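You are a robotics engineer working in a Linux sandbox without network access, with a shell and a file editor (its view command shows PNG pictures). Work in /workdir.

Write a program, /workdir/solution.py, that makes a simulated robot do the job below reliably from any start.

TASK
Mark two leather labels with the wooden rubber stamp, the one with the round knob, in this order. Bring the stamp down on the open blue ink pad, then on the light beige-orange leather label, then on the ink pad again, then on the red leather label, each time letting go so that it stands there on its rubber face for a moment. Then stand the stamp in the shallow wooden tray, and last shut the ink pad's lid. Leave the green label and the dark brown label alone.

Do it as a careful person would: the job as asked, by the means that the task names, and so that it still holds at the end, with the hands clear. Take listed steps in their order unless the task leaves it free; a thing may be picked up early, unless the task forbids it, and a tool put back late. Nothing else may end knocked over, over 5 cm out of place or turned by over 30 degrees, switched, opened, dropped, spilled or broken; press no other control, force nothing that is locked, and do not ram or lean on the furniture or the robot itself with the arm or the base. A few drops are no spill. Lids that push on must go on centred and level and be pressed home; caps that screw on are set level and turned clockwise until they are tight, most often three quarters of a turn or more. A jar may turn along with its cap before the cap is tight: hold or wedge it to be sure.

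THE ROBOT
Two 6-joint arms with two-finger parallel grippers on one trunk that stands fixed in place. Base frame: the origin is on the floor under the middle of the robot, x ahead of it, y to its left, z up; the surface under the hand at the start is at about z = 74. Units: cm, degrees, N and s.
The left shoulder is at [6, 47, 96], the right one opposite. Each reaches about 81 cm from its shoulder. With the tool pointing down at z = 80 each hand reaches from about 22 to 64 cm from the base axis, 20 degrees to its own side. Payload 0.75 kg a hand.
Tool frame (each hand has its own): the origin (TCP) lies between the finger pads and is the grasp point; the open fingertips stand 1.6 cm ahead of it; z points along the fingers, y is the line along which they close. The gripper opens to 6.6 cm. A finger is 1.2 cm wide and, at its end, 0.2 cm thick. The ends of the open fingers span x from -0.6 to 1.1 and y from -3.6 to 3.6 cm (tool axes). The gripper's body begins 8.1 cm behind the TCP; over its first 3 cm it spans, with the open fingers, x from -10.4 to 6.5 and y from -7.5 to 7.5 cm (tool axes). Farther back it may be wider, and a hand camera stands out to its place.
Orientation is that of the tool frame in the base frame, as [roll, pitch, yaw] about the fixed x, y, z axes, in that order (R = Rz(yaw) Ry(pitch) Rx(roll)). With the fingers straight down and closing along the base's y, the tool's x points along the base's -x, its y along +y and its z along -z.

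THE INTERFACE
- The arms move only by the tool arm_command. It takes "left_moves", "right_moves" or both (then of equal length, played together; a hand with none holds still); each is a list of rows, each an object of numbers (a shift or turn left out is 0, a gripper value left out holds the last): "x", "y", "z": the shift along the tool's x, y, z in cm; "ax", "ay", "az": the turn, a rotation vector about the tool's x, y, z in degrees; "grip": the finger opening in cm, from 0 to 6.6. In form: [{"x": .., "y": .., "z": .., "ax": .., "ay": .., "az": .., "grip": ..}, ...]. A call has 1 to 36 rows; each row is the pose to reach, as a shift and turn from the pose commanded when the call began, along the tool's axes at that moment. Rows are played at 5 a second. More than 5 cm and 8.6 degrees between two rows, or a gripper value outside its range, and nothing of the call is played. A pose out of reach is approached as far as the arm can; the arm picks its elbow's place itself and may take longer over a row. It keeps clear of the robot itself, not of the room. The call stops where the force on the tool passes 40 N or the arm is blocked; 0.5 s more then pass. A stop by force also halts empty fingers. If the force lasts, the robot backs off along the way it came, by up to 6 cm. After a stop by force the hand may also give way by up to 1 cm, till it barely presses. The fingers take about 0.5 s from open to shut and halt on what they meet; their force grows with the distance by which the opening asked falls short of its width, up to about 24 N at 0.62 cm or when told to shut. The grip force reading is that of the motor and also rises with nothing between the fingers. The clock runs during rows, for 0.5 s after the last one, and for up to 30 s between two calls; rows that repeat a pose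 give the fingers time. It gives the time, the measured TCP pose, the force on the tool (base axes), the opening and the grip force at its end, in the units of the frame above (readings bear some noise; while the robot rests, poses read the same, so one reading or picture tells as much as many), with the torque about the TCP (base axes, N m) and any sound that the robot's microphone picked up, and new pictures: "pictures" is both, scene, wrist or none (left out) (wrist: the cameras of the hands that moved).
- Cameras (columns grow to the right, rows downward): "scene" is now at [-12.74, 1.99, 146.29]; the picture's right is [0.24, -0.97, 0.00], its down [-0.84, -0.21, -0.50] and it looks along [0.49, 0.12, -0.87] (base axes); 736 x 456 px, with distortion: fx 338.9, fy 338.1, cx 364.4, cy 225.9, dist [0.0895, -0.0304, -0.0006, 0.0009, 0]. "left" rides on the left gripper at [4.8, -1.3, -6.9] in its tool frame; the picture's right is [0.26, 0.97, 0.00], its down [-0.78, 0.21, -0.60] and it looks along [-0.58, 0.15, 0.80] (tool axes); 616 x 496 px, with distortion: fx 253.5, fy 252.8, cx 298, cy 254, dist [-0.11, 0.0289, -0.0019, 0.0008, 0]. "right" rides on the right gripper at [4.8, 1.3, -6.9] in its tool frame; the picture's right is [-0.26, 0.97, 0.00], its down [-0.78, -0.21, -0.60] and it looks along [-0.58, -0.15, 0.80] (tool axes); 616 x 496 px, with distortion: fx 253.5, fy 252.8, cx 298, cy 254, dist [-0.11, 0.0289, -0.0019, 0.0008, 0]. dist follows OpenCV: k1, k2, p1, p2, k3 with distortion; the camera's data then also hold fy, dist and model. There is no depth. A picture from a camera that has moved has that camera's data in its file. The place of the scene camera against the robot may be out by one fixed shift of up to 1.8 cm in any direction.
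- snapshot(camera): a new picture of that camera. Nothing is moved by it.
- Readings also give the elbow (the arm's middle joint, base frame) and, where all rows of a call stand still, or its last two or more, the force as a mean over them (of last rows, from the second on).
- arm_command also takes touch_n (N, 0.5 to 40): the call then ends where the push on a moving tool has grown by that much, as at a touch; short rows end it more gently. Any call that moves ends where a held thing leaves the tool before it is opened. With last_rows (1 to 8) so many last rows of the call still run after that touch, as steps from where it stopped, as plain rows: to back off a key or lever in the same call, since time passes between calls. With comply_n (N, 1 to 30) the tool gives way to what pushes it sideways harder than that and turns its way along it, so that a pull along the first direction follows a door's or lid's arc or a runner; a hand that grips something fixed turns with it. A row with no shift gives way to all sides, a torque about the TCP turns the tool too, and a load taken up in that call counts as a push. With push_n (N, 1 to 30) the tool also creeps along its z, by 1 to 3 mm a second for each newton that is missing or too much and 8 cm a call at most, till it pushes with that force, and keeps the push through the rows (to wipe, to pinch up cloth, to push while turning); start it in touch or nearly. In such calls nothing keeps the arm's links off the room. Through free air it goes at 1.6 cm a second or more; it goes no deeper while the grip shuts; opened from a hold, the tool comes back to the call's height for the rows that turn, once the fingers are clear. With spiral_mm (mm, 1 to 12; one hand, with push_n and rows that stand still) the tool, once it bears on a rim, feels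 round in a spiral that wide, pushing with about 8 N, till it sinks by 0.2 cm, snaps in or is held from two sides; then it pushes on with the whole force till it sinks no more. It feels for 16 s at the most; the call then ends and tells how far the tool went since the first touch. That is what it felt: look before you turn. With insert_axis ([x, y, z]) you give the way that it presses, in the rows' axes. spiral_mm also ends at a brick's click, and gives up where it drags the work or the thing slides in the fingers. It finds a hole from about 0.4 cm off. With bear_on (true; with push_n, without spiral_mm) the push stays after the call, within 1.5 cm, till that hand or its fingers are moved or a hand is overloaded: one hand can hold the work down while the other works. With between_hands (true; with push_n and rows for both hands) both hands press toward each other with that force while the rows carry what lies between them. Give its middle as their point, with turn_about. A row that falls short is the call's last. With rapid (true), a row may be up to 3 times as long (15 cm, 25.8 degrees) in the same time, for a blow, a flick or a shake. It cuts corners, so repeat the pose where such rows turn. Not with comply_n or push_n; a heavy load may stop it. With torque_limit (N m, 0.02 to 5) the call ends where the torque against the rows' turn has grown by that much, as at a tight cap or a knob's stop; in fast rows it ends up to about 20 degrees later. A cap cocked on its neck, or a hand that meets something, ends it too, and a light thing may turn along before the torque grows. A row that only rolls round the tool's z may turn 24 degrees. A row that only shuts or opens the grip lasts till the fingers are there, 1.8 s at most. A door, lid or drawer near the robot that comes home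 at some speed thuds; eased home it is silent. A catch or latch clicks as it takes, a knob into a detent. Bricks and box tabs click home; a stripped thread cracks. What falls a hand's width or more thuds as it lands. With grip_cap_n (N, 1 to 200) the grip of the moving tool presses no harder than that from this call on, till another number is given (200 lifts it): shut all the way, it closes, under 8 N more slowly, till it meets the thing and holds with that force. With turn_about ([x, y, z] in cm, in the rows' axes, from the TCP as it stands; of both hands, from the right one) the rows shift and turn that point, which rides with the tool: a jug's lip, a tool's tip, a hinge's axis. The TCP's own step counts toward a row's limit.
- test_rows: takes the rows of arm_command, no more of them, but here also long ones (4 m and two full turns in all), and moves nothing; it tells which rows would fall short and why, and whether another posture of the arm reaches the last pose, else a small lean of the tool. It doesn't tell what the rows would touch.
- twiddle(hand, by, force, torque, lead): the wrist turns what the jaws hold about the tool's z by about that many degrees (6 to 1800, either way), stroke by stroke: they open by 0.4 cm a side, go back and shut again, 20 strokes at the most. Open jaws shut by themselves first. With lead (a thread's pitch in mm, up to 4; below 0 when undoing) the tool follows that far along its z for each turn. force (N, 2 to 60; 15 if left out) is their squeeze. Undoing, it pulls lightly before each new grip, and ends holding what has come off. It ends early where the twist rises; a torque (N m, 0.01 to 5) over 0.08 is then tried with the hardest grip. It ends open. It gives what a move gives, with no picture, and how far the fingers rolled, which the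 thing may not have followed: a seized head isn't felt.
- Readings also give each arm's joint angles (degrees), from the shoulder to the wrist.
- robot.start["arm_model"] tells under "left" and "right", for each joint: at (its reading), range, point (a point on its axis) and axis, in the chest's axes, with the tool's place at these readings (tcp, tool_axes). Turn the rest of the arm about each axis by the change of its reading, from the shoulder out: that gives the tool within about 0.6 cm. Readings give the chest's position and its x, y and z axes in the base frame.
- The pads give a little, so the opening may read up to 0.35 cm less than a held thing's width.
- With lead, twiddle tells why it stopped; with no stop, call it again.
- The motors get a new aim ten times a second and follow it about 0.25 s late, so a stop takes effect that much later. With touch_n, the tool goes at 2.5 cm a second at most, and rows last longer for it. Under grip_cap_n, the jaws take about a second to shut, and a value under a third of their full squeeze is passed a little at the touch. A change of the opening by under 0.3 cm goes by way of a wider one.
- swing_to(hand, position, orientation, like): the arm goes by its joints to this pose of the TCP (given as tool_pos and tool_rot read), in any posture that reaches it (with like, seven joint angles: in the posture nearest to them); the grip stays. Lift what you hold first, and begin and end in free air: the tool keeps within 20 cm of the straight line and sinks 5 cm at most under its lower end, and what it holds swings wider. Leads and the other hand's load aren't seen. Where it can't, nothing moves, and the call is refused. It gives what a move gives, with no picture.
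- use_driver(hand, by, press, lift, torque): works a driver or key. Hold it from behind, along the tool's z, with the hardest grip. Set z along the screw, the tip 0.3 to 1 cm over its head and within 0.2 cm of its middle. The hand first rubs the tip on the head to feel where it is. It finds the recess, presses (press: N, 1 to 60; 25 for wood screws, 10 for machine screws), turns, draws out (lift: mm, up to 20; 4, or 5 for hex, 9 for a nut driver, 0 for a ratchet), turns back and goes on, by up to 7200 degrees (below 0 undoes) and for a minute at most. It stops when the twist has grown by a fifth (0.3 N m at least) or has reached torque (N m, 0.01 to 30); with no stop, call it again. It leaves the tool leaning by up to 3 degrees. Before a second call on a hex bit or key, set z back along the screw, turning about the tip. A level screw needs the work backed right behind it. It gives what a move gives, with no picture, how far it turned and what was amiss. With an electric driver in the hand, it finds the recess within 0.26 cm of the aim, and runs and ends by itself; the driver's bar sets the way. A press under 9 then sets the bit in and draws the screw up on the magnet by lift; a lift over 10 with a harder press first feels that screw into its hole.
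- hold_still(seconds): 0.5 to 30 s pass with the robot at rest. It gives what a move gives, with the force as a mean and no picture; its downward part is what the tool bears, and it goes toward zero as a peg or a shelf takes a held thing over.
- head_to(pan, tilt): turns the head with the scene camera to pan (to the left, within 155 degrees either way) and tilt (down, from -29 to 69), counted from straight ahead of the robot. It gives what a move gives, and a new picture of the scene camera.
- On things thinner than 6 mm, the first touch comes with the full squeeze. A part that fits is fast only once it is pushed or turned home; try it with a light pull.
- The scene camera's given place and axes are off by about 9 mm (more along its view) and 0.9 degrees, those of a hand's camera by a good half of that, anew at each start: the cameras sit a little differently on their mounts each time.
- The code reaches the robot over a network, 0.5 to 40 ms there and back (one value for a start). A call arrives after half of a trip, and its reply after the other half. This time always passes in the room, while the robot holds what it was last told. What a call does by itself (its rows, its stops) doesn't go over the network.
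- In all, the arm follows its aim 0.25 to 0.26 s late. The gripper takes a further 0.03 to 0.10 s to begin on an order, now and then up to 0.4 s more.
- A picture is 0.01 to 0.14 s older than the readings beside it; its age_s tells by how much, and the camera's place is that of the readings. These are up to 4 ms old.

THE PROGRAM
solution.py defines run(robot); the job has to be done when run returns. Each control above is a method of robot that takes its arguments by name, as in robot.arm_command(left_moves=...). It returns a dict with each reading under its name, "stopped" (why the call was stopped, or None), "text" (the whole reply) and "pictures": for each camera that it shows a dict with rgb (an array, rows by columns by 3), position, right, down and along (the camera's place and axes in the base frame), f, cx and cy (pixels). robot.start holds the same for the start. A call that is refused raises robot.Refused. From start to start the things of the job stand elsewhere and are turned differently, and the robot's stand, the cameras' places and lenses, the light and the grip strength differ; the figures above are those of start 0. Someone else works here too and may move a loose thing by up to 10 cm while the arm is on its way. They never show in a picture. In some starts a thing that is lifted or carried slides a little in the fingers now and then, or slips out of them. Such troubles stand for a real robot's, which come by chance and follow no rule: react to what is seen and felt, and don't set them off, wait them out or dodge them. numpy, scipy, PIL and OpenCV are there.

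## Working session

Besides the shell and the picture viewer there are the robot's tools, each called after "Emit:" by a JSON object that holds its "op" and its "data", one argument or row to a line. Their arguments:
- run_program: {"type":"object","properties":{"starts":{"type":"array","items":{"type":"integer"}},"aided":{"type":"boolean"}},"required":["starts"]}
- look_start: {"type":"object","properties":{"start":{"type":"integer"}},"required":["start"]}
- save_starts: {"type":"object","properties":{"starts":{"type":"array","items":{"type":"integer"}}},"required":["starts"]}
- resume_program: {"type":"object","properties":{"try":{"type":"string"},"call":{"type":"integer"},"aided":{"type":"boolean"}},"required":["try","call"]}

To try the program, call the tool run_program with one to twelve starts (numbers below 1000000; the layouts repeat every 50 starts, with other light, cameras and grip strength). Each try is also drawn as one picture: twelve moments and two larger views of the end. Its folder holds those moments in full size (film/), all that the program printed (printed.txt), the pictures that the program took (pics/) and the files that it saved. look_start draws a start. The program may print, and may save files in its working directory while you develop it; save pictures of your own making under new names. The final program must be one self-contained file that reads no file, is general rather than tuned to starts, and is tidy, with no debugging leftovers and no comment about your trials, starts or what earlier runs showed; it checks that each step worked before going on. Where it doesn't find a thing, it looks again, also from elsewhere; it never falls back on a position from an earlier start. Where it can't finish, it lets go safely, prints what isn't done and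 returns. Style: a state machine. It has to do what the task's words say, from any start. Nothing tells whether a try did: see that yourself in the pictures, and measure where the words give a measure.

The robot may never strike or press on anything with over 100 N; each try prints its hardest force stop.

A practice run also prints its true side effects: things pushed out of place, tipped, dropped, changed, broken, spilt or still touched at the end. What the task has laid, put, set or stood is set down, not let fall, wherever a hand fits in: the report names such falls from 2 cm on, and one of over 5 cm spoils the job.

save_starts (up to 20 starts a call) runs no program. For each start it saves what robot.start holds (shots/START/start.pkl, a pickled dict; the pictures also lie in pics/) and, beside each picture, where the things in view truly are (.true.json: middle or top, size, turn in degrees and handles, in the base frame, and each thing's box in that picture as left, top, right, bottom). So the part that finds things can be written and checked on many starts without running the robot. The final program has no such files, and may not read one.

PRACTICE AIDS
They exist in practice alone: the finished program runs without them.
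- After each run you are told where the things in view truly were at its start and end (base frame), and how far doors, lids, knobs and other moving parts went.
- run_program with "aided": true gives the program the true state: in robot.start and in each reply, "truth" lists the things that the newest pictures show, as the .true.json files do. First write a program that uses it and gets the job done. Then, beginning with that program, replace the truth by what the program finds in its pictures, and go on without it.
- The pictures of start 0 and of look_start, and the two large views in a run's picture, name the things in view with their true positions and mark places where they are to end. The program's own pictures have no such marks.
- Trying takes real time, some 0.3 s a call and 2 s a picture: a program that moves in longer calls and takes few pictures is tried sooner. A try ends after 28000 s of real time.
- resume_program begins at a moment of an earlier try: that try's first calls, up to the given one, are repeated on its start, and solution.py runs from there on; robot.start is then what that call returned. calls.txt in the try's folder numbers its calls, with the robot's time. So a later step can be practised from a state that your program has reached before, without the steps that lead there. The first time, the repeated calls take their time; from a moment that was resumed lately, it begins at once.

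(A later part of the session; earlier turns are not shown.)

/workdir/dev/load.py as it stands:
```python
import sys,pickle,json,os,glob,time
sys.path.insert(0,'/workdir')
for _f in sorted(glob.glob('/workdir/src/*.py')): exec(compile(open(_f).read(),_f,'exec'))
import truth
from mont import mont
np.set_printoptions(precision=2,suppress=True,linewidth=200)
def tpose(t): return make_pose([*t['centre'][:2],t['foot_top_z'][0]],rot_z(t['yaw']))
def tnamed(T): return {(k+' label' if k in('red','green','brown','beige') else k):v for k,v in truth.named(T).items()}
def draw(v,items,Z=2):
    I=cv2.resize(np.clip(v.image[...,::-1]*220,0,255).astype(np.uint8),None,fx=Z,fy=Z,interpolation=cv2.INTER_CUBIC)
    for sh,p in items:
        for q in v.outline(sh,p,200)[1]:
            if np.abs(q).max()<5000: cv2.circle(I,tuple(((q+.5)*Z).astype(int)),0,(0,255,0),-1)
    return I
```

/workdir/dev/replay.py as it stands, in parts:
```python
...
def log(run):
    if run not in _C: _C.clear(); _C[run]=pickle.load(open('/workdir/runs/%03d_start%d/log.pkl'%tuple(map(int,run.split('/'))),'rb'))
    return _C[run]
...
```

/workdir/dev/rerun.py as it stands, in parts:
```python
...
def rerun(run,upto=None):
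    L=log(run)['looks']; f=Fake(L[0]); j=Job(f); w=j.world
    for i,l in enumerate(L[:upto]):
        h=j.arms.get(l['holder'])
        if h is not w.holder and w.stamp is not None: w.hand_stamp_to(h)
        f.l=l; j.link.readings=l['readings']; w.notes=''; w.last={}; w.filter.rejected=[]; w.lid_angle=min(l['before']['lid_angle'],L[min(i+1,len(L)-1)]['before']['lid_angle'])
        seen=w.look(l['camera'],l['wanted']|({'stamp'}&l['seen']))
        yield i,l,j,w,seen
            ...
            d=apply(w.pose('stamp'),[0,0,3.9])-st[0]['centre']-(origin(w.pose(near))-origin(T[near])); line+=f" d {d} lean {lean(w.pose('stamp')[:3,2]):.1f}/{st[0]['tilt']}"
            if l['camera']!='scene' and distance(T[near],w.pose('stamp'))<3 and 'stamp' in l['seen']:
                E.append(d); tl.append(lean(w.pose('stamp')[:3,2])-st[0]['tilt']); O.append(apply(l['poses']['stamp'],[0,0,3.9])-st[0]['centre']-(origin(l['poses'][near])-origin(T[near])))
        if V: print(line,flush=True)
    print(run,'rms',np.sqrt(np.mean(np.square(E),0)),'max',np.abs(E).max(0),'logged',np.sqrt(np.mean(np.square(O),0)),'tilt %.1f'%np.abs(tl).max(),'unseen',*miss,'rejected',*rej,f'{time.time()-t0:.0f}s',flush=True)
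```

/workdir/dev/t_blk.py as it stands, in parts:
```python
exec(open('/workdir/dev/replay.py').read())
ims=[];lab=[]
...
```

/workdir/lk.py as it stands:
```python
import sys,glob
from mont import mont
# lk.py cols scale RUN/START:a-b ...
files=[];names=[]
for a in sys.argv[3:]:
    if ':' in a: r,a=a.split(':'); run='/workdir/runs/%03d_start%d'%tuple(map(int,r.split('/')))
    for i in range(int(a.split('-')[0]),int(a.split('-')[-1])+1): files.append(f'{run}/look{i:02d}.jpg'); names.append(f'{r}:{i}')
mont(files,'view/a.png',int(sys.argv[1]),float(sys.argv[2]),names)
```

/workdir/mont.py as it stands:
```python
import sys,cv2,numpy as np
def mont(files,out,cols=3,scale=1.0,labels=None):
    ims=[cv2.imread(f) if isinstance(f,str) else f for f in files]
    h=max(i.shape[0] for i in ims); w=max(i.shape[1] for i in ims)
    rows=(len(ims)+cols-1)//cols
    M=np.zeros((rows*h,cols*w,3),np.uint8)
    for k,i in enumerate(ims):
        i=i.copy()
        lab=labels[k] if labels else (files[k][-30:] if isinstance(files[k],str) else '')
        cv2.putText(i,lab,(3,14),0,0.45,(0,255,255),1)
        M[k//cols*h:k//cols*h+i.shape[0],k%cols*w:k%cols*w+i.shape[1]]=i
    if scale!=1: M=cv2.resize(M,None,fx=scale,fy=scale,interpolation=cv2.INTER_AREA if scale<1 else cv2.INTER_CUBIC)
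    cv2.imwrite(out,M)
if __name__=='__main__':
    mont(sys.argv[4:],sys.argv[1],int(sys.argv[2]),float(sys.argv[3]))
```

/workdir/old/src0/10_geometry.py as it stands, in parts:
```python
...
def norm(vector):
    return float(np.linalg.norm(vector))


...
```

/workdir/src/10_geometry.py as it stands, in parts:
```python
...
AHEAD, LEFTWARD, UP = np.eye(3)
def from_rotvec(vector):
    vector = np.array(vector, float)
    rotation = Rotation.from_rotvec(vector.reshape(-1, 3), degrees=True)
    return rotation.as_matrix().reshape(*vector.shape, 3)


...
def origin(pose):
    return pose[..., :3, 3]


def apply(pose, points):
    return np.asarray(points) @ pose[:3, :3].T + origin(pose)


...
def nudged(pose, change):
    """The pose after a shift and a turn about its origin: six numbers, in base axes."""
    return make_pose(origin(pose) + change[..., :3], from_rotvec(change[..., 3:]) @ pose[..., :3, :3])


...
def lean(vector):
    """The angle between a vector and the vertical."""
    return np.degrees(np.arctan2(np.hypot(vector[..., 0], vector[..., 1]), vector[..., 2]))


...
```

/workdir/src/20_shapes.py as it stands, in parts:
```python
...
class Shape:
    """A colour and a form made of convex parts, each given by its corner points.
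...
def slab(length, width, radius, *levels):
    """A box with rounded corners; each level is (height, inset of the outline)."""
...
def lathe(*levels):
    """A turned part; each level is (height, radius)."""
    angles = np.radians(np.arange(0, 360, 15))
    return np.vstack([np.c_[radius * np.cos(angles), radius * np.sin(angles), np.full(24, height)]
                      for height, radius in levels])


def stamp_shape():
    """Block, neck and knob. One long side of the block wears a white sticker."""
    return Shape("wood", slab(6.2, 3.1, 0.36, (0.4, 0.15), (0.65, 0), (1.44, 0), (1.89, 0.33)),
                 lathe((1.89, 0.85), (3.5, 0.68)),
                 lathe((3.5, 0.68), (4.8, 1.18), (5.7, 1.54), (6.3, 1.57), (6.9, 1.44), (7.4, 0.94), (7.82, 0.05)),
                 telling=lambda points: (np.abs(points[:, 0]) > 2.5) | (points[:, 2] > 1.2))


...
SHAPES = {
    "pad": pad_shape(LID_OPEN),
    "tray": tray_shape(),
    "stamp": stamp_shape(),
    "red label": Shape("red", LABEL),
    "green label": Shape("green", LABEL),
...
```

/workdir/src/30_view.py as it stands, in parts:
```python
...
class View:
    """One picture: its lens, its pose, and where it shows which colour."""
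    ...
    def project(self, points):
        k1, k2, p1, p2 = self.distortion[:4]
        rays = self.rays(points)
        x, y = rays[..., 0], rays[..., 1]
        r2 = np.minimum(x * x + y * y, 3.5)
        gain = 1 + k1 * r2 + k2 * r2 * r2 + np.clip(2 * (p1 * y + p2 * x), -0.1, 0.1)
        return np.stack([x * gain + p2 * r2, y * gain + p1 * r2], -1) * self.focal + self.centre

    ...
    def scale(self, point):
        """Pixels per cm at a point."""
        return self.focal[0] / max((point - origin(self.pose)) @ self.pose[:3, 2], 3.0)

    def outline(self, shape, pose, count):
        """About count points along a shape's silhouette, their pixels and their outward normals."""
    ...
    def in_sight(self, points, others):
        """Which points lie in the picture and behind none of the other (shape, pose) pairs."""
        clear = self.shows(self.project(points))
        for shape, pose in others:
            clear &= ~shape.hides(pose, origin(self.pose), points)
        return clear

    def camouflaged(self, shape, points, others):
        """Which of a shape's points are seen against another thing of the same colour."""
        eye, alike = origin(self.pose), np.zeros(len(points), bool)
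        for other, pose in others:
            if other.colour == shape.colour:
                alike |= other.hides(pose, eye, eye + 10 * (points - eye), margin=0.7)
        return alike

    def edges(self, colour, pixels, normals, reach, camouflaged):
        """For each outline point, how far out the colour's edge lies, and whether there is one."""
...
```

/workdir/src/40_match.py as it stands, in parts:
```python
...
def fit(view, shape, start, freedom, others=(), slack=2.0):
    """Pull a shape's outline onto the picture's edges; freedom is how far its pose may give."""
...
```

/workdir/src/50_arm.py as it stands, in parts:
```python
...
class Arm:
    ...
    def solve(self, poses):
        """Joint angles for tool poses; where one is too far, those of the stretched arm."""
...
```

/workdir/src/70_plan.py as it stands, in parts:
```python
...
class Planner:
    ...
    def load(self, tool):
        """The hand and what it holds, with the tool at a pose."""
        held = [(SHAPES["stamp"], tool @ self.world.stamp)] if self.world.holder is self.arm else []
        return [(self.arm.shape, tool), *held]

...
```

View /workdir/view/a.png

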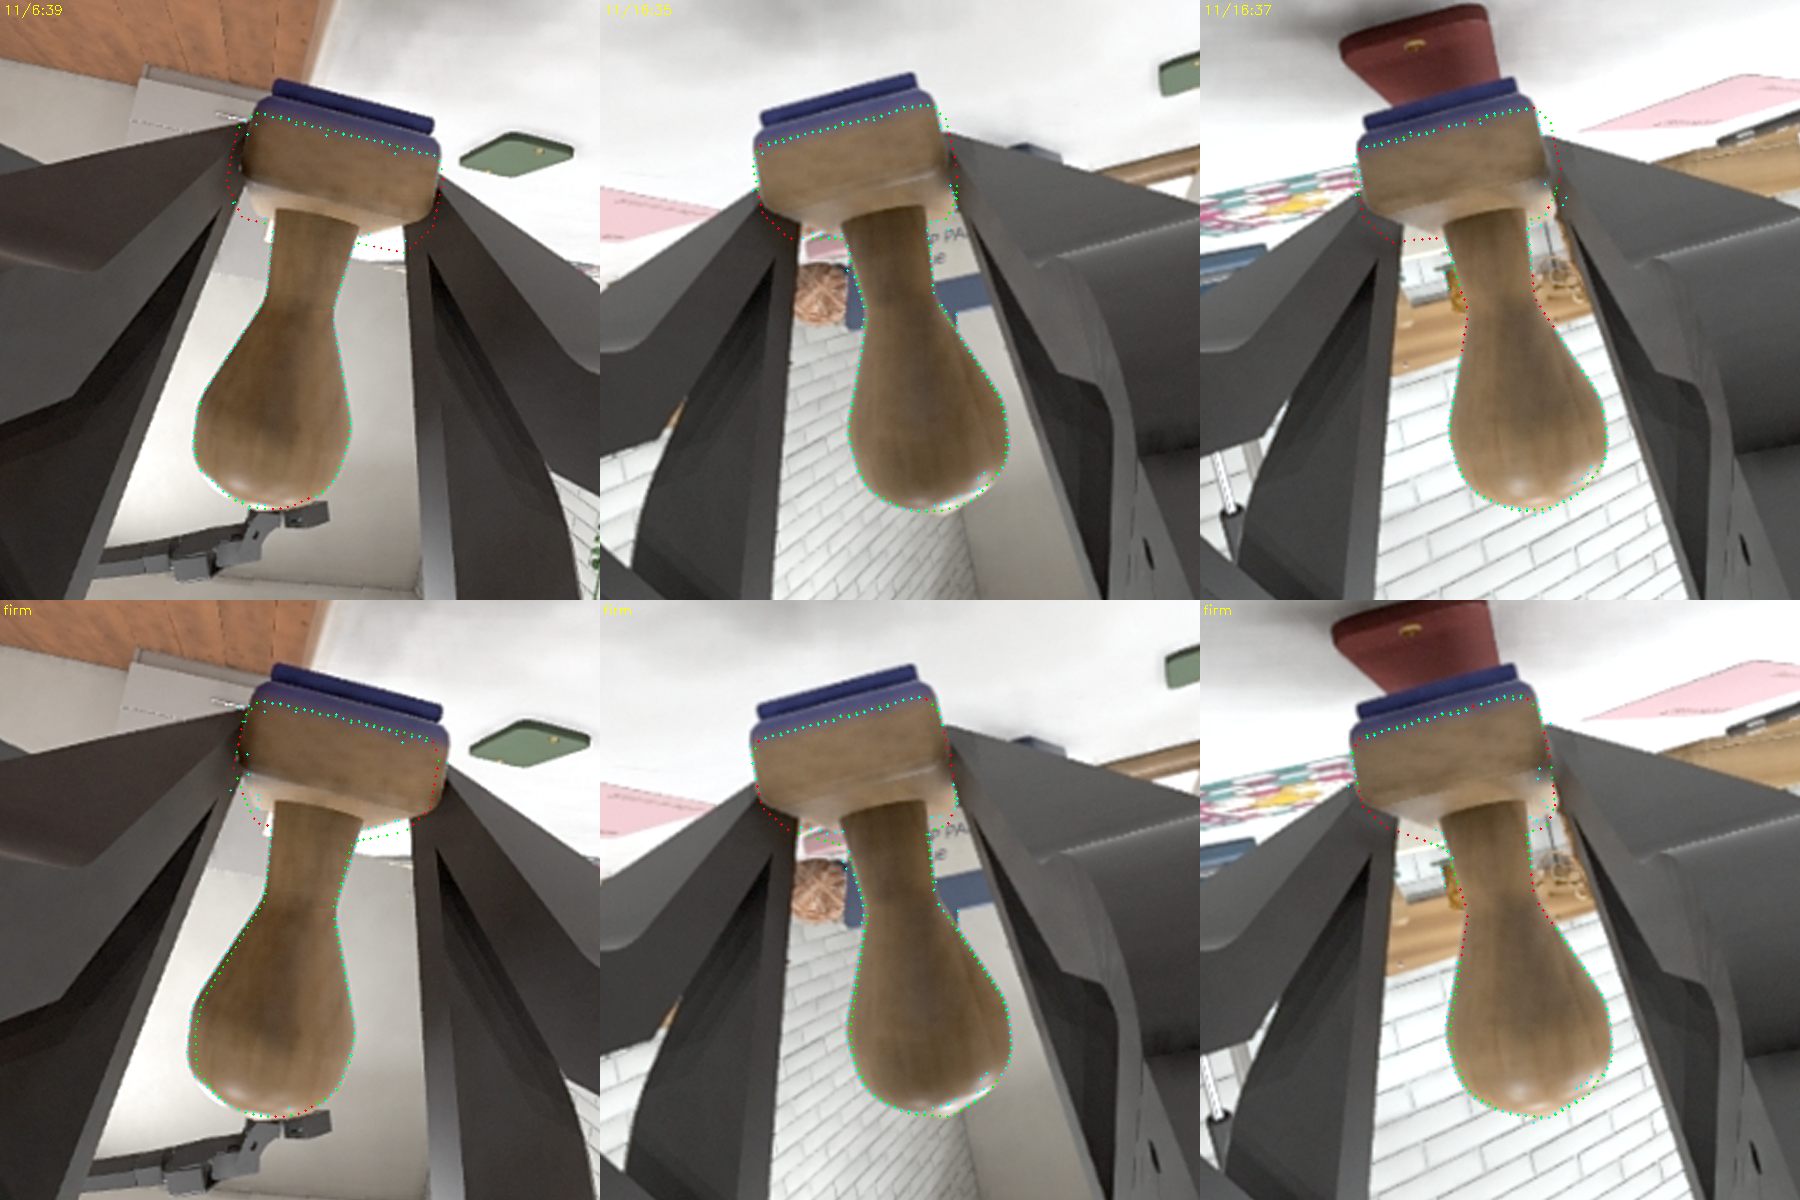

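```bash
cd /workdir && cat dev/shapeba.py | head -60; cat dev/shapes_par.py | head -30; python - <<'E'
import pickle
L=pickle.load(open('/workdir/runs/011_start6/log.pkl','rb'))['looks']
print([t for t in L[39]['truth'] if t['name']=='rubber stamp'])
E
```

```text
exec(open('/workdir/dev/shapefit.py').read().split("if __name__")[0])
FREE={'label':['lr','lh'],'tray':['tr','tin','ttop'],'stamp':'rub rin bh sh br bc n0 nz n1 k1 k2 k3 k4 k5 top'.split(),'pad':'pr ph dL d0 d1 dr dz0 dz1 tabW tab1 tz0 tz1'.split(),'fingers':'fx0 fx1 fy0 fy1 gx0 gx1 gy0 gy1 gy2 fz'.split()}
def dpts(f,keys):
    parts=shapes(f['name'],PAR,f['arg']); D=[[(b-a)/.01 for a,b in zip(parts,shapes(f['name'],{**PAR,k:PAR[k]+.01},f['arg']))] for k in keys]
    A=[];B=[];DA=[];DB=[]
    for i,p in enumerate(parts):
        o=cv2.convexHull(f['v'].rays(apply(f['pose'],p)).astype(np.float32),returnPoints=False)[:,0]; d=np.array([x[i] for x in D]).transpose(1,0,2)
        A.append(p[o]);B.append(p[np.roll(o,-1)]);DA.append(d[o]);DB.append(d[np.roll(o,-1)])
    A,B,DA,DB=map(np.concatenate,(A,B,DA,DB)); E=B-A
    t=np.clip(((f['pts'][:,None]-A)*E).sum(2)/((E*E).sum(1)+1e-9),0,1); j=np.linalg.norm(A+t[...,None]*E-f['pts'][:,None],axis=2).argmin(1); t=t[np.arange(len(j)),j][:,None,None]
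    return DA[j]*(1-t)+DB[j]*t
for it in range(4):
    out=collect()
    for grp,keys in FREE.items():
        H=np.eye(len(keys)+1)/.02**2; b=np.zeros(len(keys)+1); R=[]
        for o in out:
            for f in o['F']:
                if o['c']=='scene' or (f['name'] if f['name'] in FREE else 'label')!=grp: continue
                f['v']=v=o['v']; X=apply(f['pose'],f['pts']); u,g=grad(v,X,f['n']); r=((f['e']-u)*f['n']).sum(1)
                J=np.c_[g,np.radians(np.cross(X-f['pose'][:3,3],g))]; S=np.c_[np.einsum('nkj,nj->nk',dpts(f,keys),g@f['pose'][:3,:3]),np.ones(len(r))*0]
                w=1/(1+(r/.7)**2)/.7**2; W=np.diag(1/np.repeat((.4,.4) if grp=='fingers' else (.7,3),3)**2.)
                x=np.r_[f['pose'][:3,3]-f['true'][:3,3],to_rotvec(f['pose']@invert(f['true']))]*(grp=='fingers')
                Hi=np.linalg.inv(J.T@(J*w[:,None])+W); C=S.T@(J*w[:,None]); wt=1 if o['tag'][0]=='s' or grp!='fingers' else .05
                H+=wt*(S.T@(S*w[:,None])-C@Hi@C.T); b+=wt*(S.T@(w*r)-C@Hi@(J.T@(w*r)-W@x)); R.append((np.abs(r).mean(),f['frac']))
        d=np.linalg.solve(H,b)
        for k,e in zip(keys,d): PAR[k]+=e
        if it in(0,3): print(grp,np.mean(R,0),{k:round(float(PAR[k]),2) for k in keys})
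json.dump(PAR,open('dev/par.json','w'))
PAR=dict(lL=4.8,lW=2.6,lr=.5,lh=.35,
 tL=15.,tW=10.,tr=1.,tin=.3,ttop=.1,
 rub=.4,rin=.15,bh=2.,sh=1.8,br=.3,bc=.2,bL=6.2,bW=3.2,n0=.85,nz=3.5,n1=.68,k1=1.15,k2=1.42,k3=1.5,k4=1.35,k5=.9,top=7.8,
 pL=11.,pW=7.2,pr=.6,ph=1.1,dL=11.2,d0=0.,d1=7.4,dr=.5,dz0=-.1,dz1=.5,tabW=2.8,tab1=8.3,tz0=.3,tz1=.5,
 fx0=-.2,fx1=1.,fy1=.1,fy0=0.,gx0=-1.2,gx1=1.4,gy1=1.3,gy0=0.,fz=1.55,gy2=1.3)
def shapes(name,P,arg=115):
    g=type('P',(),P)
    if name in('beige','red','green','brown'): return [slab(g.lL,g.lW,g.lr,(0,0),(g.lh,0))]
    if name=='tray': return [slab(g.tL,g.tW,g.tr,(0,g.tin),(1.25,0),(1.4,g.ttop))]
    if name=='stamp':
      b=slab(g.bL,g.bW,g.br,(0,g.rin),(g.rub+.15,0),(g.sh,0),(g.bh,g.bc))
      ends=[np.maximum(b,[2.6,-9,0]),np.minimum(b,[-2.6,9,9])]; mid=b[(b[:,1]>0)|(b[:,2]>1.2)]
      return [*ends,mid,lathe((g.bh,g.n0),(g.nz,g.n1)),lathe((g.nz,g.n1),(4.8,g.k1),(5.7,g.k2),(6.3,g.k3),(6.9,g.k4),(7.4,g.k5),(g.top,.01))]
    if name=='pad':
        H=make_pose([0,3.7,1.2],rot_x(-arg))
        return [slab(g.pL,g.pW,g.pr,(0,0),(g.ph,0)),apply(H,slab(g.dL,g.d1-g.d0,g.dr,(g.dz0,0),(g.dz1,0))-[0,(g.d0+g.d1)/2,0]),apply(H,slab(g.tabW,g.tab1-7,.1,(g.tz0,0),(g.tz1,0))-[0,(7+g.tab1)/2,0])]
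    if name=='fingers':
        f=np.array([[x,y,g.fz] for x in(g.fx0,g.fx1) for y in(g.fy0,g.fy1)]+[[g.gx0,g.gy0,-1.6],[g.gx1,g.gy0,-1.6],[g.gx0,g.gy2,-1.6],[g.gx1,g.gy1,-1.6]])+[0,arg/2,0]
        return [f,f*[1,-1,1]]
COL=dict(beige='wood',tray='wood',stamp='wood',red='red',green='green',brown='brown',pad='blue',fingers='black')
[{'name': 'rubber stamp', 'centre': [28.7, 15.6, 80.7], 'size': [6.2, 3.2, 7.8], 'yaw': -89.0, 'tilt': 2, 'foot_top_z': [76.8, 84.7], 'handles': [[28.6, 15.6, 82.9]]}]
```

```bash
cd /workdir && export OMP_NUM_THREADS=1 OPENBLAS_NUM_THREADS=1 && cat > dev/stampviews.py <<'E'
exec(open('/workdir/dev/replay.py').read())
def true_axis(st):
    ax=np.subtract(st['handles'][0],st['centre']); ax=ax/norm(ax)
    if st['tilt']==0 or norm(ax[:2])==0: return UP
    return from_rotvec(np.cross(UP,ax)/norm(np.cross(UP,ax))*st['tilt'])@UP
def crop(v,p,r=9):
    c=v.project(p); r=r*v.scale(p); lo=np.clip(c-r,0,v.size).astype(int); hi=np.clip(c+r,0,v.size).astype(int); s=np.s_[lo[1]:hi[1],lo[0]:hi[0]]
    v.image=v.image[s].copy(); v.shading=v.shading[s].copy(); v.colours={k:v.colours[k][s].copy() for k in('wood','black','dark')}; v.centre=v.centre-lo; v.size=hi-lo
def stampviews(runs,keep=lambda blk,i:blk or i%3==0):
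  for run in runs:
    for i,l in enumerate(log(run)['looks']):
        st=[t for t in l['truth'] or [] if t['name']=='rubber stamp']
        if l['camera']=='scene' or 'stamp' not in l['seen'] or not st: continue
        p=l['poses']['stamp']; eye=apply(inv(p),origin(l['pose']))
        if norm(eye)>22: continue
        blk=lean(eye)>50 and abs(eye[1])<4
        if not keep(blk,i): continue
        v=View(dict(l['picture'],rgb=cv2.imdecode(l['picture']['rgb'],1))); v.pose=l['pose']; crop(v,apply(p,[0,0,3.5]),7)
        yield dict(tag=f'{run}:{i}',v=v,pose=p,blk=blk,axis=true_axis(st[0]),tilt=st[0]['tilt'],others=[(SHAPES[n],q) for n,q in l['poses'].items() if n!='stamp'],held=l['holder']==l['camera'],eye=eye)
E
cat > dev/stampba.py <<'E'
exec(open('/workdir/dev/stampviews.py').read())
P=dict(L=6.2,W=3.1,r=.36,z0=.4,i0=.15,z1=.65,z2=1.44,z3=1.89,i3=.33,n0=.85,nz=3.5,n1=.68,k1=1.18,k2=1.54,k3=1.57,k4=1.44,k5=.94,top=7.82)
SIG=dict(L=.02,top=.01); P0=dict(P)
def parts(P):
    g=type('P',(),P)
    return [slab(g.L,g.W,g.r,(g.z0,g.i0),(g.z1,0),(g.z2,0),(g.z3,g.i3)),lathe((g.z3,g.n0),(g.nz,g.n1)),lathe((g.nz,g.n1),(4.8,g.k1),(5.7,g.k2),(6.3,g.k3),(6.9,g.k4),(7.4,g.k5),(g.top,.05))]
F=list(stampviews(['11/2','11/5','11/6','11/14','11/16','10/0','10/27','10/33','11/9','11/17'])); print(len(F),sum(f['blk'] for f in F))
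keys=list(P)
for it in range(6):
    pa=parts(P); sh=Shape('wood',*pa,telling=SHAPES['stamp'].telling); var=[parts({**P,k:P[k]+.01}) for k in keys]
    Wp=np.diag([SIG.get(k,.1)**-2 for k in keys])*10; H=Wp.copy(); b=-Wp@[P[k]-P0[k] for k in keys]; R={0:[],1:[]}
    for f in F:
        v=f['v']; m=fit(v,sh,f['pose'],[2,2,2,8,8,8],f['others'],.6)
        if m.support<.6: continue
        e=np.degrees(np.cross(f['axis'],m.pose[:3,2])); side=np.cross(UP,origin(v.pose)-origin(m.pose)); side/=norm(side)
        if f['tilt']<=1: R[int(f['blk'])].append((m.support,e@side))
        pose=f['pose']; pts,px,n=v.outline(sh,pose,190); sp=apply(pose,pts)
        off,ok=v.edges('wood',px,n,max(2.5,.25*v.scale(origin(pose))),v.camouflaged(sh,sp,f['others'])); ok&=v.in_sight(sp,f['others'])
        pts,px,n,r=pts[ok],px[ok],n[ok],off[ok]; which=np.where(pts[:,2]>P['nz'],2,np.where(pts[:,2]>P['z3']+1e-3,1,0))
        def sup(pa,pose): return np.choose(which,[(n@v.project(apply(pose,q)).T).max(1) for q in pa])
        def sup2(pa,pose):  # soft support, smooth on flat sides
            out=[]
            for q,q0 in zip(pa,pa0):
                s0=n@v.project(apply(pose0,q0)).T; d=norm(q0[None]-pts[:,None],axis=2); w=np.exp((s0-s0.max(1,keepdims=True))/.15)/(d+.05); w/=w.sum(1,keepdims=True)
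                out.append((w*(n@v.project(apply(pose,q)).T)).sum(1))
            return np.choose(which,out)
        pa0,pose0=pa,pose; s0=sup2(pa,pose); S=np.array([(sup2(q,pose)-s0)/.01 for q in var]).T
        sp=apply(pose,pts); g=np.sum((v.project(sp+1e-3*np.eye(3)[:,None])-px)*n,axis=2).T/1e-3; J=np.c_[g,np.radians(np.cross(sp-origin(pose),g))]
        w=1/((1.5 if it<3 else .9)**2+r**2)/9; sg=1.0 if f['tilt']<=1 else 2.; W=np.diag([0,0,0,sg**-2,sg**-2,0])+1e-3*np.eye(6); x=np.r_[0,0,0,np.degrees(np.cross(f['axis'],pose[:3,2]))]
        Hi=inv(J.T*w@J+W); C=S.T*w@J; gp=J.T@(w*r)-W@x
        H+=S.T*w@S-C@Hi@C.T; b+=S.T@(w*r)-C@Hi@gp; f['lin']=(Hi,C,gp)
    d=np.linalg.solve(H,b)
    for f in F:
        if 'lin' in f: Hi,C,gp=f.pop('lin'); f['pose']=nudged(f['pose'],Hi@(gp-C.T@d))
    print(it,*[f"{k}: sup {np.mean(R[k],0)[0]:.3f} pitch {np.mean(R[k],0)[1]:.1f}+-{np.std(R[k],0)[1]:.1f}" for k in R])
    for k,e in zip(keys,d): P[k]+=e
    print({k:round(float(P[k]),2) for k in keys},flush=True)
E
time python dev/stampba.py
```

```text
194 77
0 0: sup 0.945 pitch 0.1+-1.5 1: sup 0.866 pitch -0.6+-1.9
{'L': 6.2, 'W': 3.05, 'r': 0.33, 'z0': 0.48, 'i0': 0.1, 'z1': 0.64, 'z2': 1.46, 'z3': 1.86, 'i3': 0.31, 'n0': 0.87, 'nz': 3.52, 'n1': 0.69, 'k1': 1.18, 'k2': 1.56, 'k3': 1.58, 'k4': 1.45, 'k5': 0.93, 'top': 7.82}
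1 0: sup 0.954 pitch 0.0+-1.2 1: sup 0.888 pitch -0.4+-1.2
{'L': 6.2, 'W': 3.04, 'r': 0.32, 'z0': 0.5, 'i0': 0.11, 'z1': 0.62, 'z2': 1.47, 'z3': 1.83, 'i3': 0.3, 'n0': 0.87, 'nz': 3.53, 'n1': 0.69, 'k1': 1.17, 'k2': 1.56, 'k3': 1.58, 'k4': 1.46, 'k5': 0.93, 'top': 7.82}
2 0: sup 0.955 pitch 0.1+-0.9 1: sup 0.903 pitch -0.3+-1.0
{'L': 6.2, 'W': 3.03, 'r': 0.32, 'z0': 0.5, 'i0': 0.14, 'z1': 0.62, 'z2': 1.48, 'z3': 1.81, 'i3': 0.31, 'n0': 0.87, 'nz': 3.53, 'n1': 0.69, 'k1': 1.17, 'k2': 1.55, 'k3': 1.59, 'k4': 1.46, 'k5': 0.93, 'top': 7.82}
3 0: sup 0.961 pitch 0.1+-0.7 1: sup 0.912 pitch -0.2+-0.9
{'L': 6.21, 'W': 3.02, 'r': 0.3, 'z0': 0.51, 'i0': 0.16, 'z1': 0.61, 'z2': 1.49, 'z3': 1.8, 'i3': 0.3, 'n0': 0.87, 'nz': 3.53, 'n1': 0.69, 'k1': 1.17, 'k2': 1.55, 'k3': 1.58, 'k4': 1.46, 'k5': 0.93, 'top': 7.82}
4 0: sup 0.962 pitch 0.1+-0.7 1: sup 0.915 pitch -0.2+-0.9
{'L': 6.21, 'W': 3.02, 'r': 0.3, 'z0': 0.52, 'i0': 0.16, 'z1': 0.61, 'z2': 1.49, 'z3': 1.79, 'i3': 0.3, 'n0': 0.88, 'nz': 3.54, 'n1': 0.69, 'k1': 1.17, 'k2': 1.55, 'k3': 1.58, 'k4': 1.46, 'k5': 0.93, 'top': 7.82}
5 0: sup 0.961 pitch 0.1+-0.7 1: sup 0.916 pitch -0.0+-0.9
{'L': 6.21, 'W': 3.01, 'r': 0.3, 'z0': 0.52, 'i0': 0.17, 'z1': 0.61, 'z2': 1.49, 'z3': 1.78, 'i3': 0.31, 'n0': 0.88, 'nz': 3.54, 'n1': 0.69, 'k1': 1.17, 'k2': 1.55, 'k3': 1.58, 'k4': 1.46, 'k5': 0.93, 'top': 7.82}
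real	0m49.323s
user	0m46.807s
sys	0m0.749s
```

```bash
cd /workdir && export OMP_NUM_THREADS=1 OPENBLAS_NUM_THREADS=1 && python - <<'E'
from dev.ed import *
cut('20','    return Shape("wood", slab(6.2, 3.1','                 telling=lambda points: (np.abs','''    return Shape("wood", slab(6.2, 3.02, 0.3, (0.52, 0.16), (0.61, 0), (1.49, 0), (1.78, 0.29)),
                 lathe((1.78, 0.88), (3.54, 0.69)),
                 lathe((3.54, 0.69), (4.8, 1.17), (5.7, 1.55), (6.3, 1.58), (6.9, 1.46), (7.4, 0.93), (7.82, 0.05)),
''')
sub('dev/rerun.py',"tl.append(lean(w.pose('stamp')[:3,2])-st[0]['tilt']);","")
sub('dev/rerun.py',"            if l['camera']!='scene' and distance","            if l['camera']==l['holder']: tl.append(lean(w.pose('stamp')[:3,2])-st[0]['tilt'])\n            if l['camera']!='scene' and distance")
sub('dev/rerun.py',"'tilt %.1f'%np.abs(tl).max()","'tilt %.1f %.1f'%(np.sqrt(np.mean(np.square(tl))),np.abs(tl).max())")
E
cat > rr.sh <<'E'
#!/bin/bash
# rr.sh runs... : replays, two at a time
export OMP_NUM_THREADS=1 OPENBLAS_NUM_THREADS=1
printf '%s\n' "$@" | xargs -P2 -n1 python /workdir/dev/rerun.py 2>&1 | sed -E 's/ +/ /g' | cut -c1-220
E
chmod +x rr.sh; ./rr.sh 11/2 11/5 11/6 11/14 11/16 10/0 10/27 10/33 11/17
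```

```text
11/2 rms [0.05 0.09 0.09] max [0.14 0.3 0.16] logged [0.06 0.08 0.06] tilt 0.9 3.3 unseen rejected 14s
11/5 rms [0.05 0.07 0.08] max [0.1 0.21 0.24] logged [0.06 0.09 0.09] tilt 0.7 1.8 unseen 4st 5st 42pa rejected 19s
11/6 rms [0.07 0.19 0.07] max [0.17 0.83 0.2 ] logged [0.08 0.13 0.06] tilt 1.2 2.7 unseen rejected 15s
11/14 rms [0.09 0.12 0.08] max [0.29 0.48 0.18] logged [0.07 0.07 0.08] tilt 0.6 1.3 unseen 50st rejected 14s
11/16 rms [0.26 0.3 0.12] max [1. 1.16 0.21] logged [0.28 0.31 0.18] tilt 0.7 1.7 unseen 70tr 78st rejected 3pad 3bei 45red 24s
10/0 rms [0.09 0.1 0.16] max [0.29 0.44 0.5 ] logged [0.16 0.39 0.31] tilt 1.0 1.8 unseen 48st 50st 51st 55st 57st 73st 75st 76st 78st 81st 83st 86st rejected 29s
10/27 rms [0.08 0.06 0.09] max [0.16 0.18 0.16] logged [0.17 0.09 0.22] tilt 0.8 2.8 unseen 47st 49st 50st 52st 55st 57st 60st rejected 21s
11/17 rms [0.05 0.14 0.1 ] max [0.11 0.34 0.19] logged [0.06 0.15 0.09] tilt 0.7 1.2 unseen 39pa rejected 13s
10/33 rms [0.07 0.02 0.09] max [0.18 0.06 0.15] logged [0.11 0.09 0.07] tilt 0.6 1.1 unseen 50st 55st 56st 57st 58st 59st 60st 62st rejected 27s
```

```bash
cd /workdir && export OMP_NUM_THREADS=1 OPENBLAS_NUM_THREADS=1 && grep "  look" runs/011_start16/trace.txt | sed -E 's/ +/ /g; s/\[ /[/g; s/ \]/]/g; s/knob.*\| true//' | cut -c1-190 | head -26; python lk.py 3 0.9 11/16:0-4 14
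```

```text
 look 0 c2 scene S:pa9/96 S:tr9/87 S:st10/100 S:re10/100 S:gr10/100 S:br10/99 S:be10/98 err [-0. 0. 0.2 -0. -0.2 0.] | true [40.9, 3.9, 77.9] tilt 0 d [-2.33 0.79 0.16]
 look 1 c3 left pa9/95 tr7/99 br10/97 be10/100 err [-0.3 -0.4 -0.1 0.5 -0.1 1.] | true [40.9, 3.9, 77.9] tilt 0 d [-2.33 0.79 0.16]
 look 2 c4 right pa8/46 tr5/66 re7/0 gr3/0 br10/0 be10/52 pa7/33 re7/0 gr3/0 br10/0 be10/52 S:pa7/100 S:be10/98 err [-0.7 0. -0.7 0.7 -4.2 3.6] | true [40.9, 3.9, 77.9] tilt 0 d [-2.33 0.79 
 look 3 c7 scene pa9/96 tr10/86 re10/100 gr10/100 br10/99 be10/100 st10/100 err [1. -0.7 0.5 -0.3 -0.3 -0.4] | true [40.9, 3.9, 77.9] tilt 0 d [-0.89 -0.57 0.26]
 look 4 c11 left re10/100 st8/100 err [-1. -0.3 -0.1 0.1 0. 0.5]  [40.9, 3.9, 77.9] tilt 0 d [-0.51 -0.5 -0.03]
 look 5 c13 left re10/100 st8/100 err [-1.2 -0.2 -0.2 0.5 -0.3 0.3]  [40.9, 3.9, 77.9] tilt 0 d [-0.27 -0.48 0.05]
 look 6 c15 left re10/100 st7/100 err [-1.2 -0.2 -0.2 0.5 -0.4 0.3]  [40.9, 3.9, 77.9] tilt 0 d [-0.26 -0.49 0.07]
 look 7 c19 left re9/98 st6/98 err [-1.2 -0.2 -0.2 0.5 -0.4 0.3]  [40.9, 4.3, 80.2] tilt 1 d [-0.2 -0.51 0.02]
 look 8 c22 left pa7/93 br6/100 be10/100 st6/87 err [-1.3 -0. -0.4 0.6 -0.7 0.2]  [37.6, 15.8, 83.5] tilt 1 d [-0.02 -0.52 -0.03]
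 look 9 c25 left pa7/96 br4/100 be10/100 st6/95 err [-1.3 0.1 -0.4 0.7 -0.8 0.3]  [37.7, 16.4, 80.3] tilt 1 d [0.11 -0.44 -0.17]
 look 10 c32 left pa6/92 be10/100 st6/95 err [-1.3 0.1 -0.3 0.7 -0.8 0.3]  [37.9, 16.2, 79.2] tilt 0 d [0.17 -0.45 -0.27]
 look 11 c37 left pa8/94 re3/100 br10/98 be10/100 st9/99 err [-1.3 0. -0.2 0.9 -1.2 0.5]  [37.9, 16.2, 79.2] tilt 0 d [0.03 -0.42 -0.07]
 look 12 c39 left pa8/94 tr4/100 br10/99 be10/100 st10/95 err [-1.3 -0. -0.1 1.1 -1.3 0.3]  [37.9, 16.2, 79.2] tilt 0 d [0.02 -0.43 0.01]
 look 13 c41 left pa7/92 br7/100 be10/100 st9/100 err [-1.3 0. -0.2 1.1 -1.3 0.3]  [37.9, 16.2, 79.2] tilt 0 d [0.07 -0.43 -0.07]
 look 14 c45 left pa7/92 br10/98 be10/100 st6/99 err [-1.3 0. -0.2 1.1 -1.3 0.4]  [37.9, 16.2, 82.7] tilt 0 d [0.4 -0.43 -0.27]
 look 15 c47 left pa6/93 gr10/98 be10/100 st8/93 err [-1.3 0.1 -0.2 1.1 -1.3 0.3]  [38.0, 17.2, 82.6] tilt 3 d [0.35 -0.74 -0.28]
 look 16 c50 left pa4/87 gr9/100 st8/87 err [-1.3 0.1 -0.1 1.2 -1.3 0.4]  [37.8, 23.2, 79.9] tilt 4 d [0.51 -0.91 -0.42]
 look 17 c57 left pa4/86 gr5/100 st8/88 err [-1.2 0.1 -0.2 1.1 -1.3 0.4]  [37.9, 23.2, 78.4] tilt 4 d [0.45 -0.82 -0.35]
 look 18 c62 left pa6/92 re5/92 gr10/100 st10/87 err [-1.2 0.1 -0.2 1.1 -1.4 0.4]  [38.6, 23.3, 78.2] tilt 0 d [0.28 -0.53 -0.11]
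 look 19 c64 left pa6/94 re10/99 gr8/100 st10/90 err [-1.2 0.1 -0.2 1.1 -1.4 0.5]  [38.6, 23.3, 78.2] tilt 0 d [0.3 -0.55 -0.15]
 look 20 c66 left pa5/84 st10/94 err [-1.2 0.1 -0.2 1.1 -1.4 0.5]  [38.6, 23.3, 78.2] tilt 0 d [0.34 -0.53 -0.04]
 look 21 c70 left pa3/90 gr7/99 st7/91 err [-1.1 0.1 -0.2 1.1 -1.4 0.5]  [38.7, 23.2, 81.9] tilt 0 d [0.42 -0.83 -0.33]
 look 22 c72 left pa7/95 br10/98 be10/100 st7/96 err [-1.2 0.2 -0.2 1. -1.4 0.6]  [37.5, 16.4, 83.4] tilt 3 d [0.48 -0.44 -0.35]
 look 23 c75 left pa7/95 br10/98 be10/100 st7/96 err [-1.2 0.2 -0.2 1. -1.4 0.6]  [37.6, 16.3, 80.7] tilt 3 d [0.46 -0.48 -0.31]
 look 24 c82 left pa6/93 br6/100 be10/100 st7/99 err [-1.2 0.1 -0.2 1. -1.4 0.6]  [37.8, 16.2, 79.2] tilt 1 d [0.38 -0.41 -0.36]
 look 25 c87 left pa8/94 tr4/98 br10/98 be10/99 st10/97 err [-1.2 0.1 -0.2 1. -1.5 0.5]  [37.8, 16.2, 79.2] tilt 0 d [0.14 -0.5 -0.03]
```

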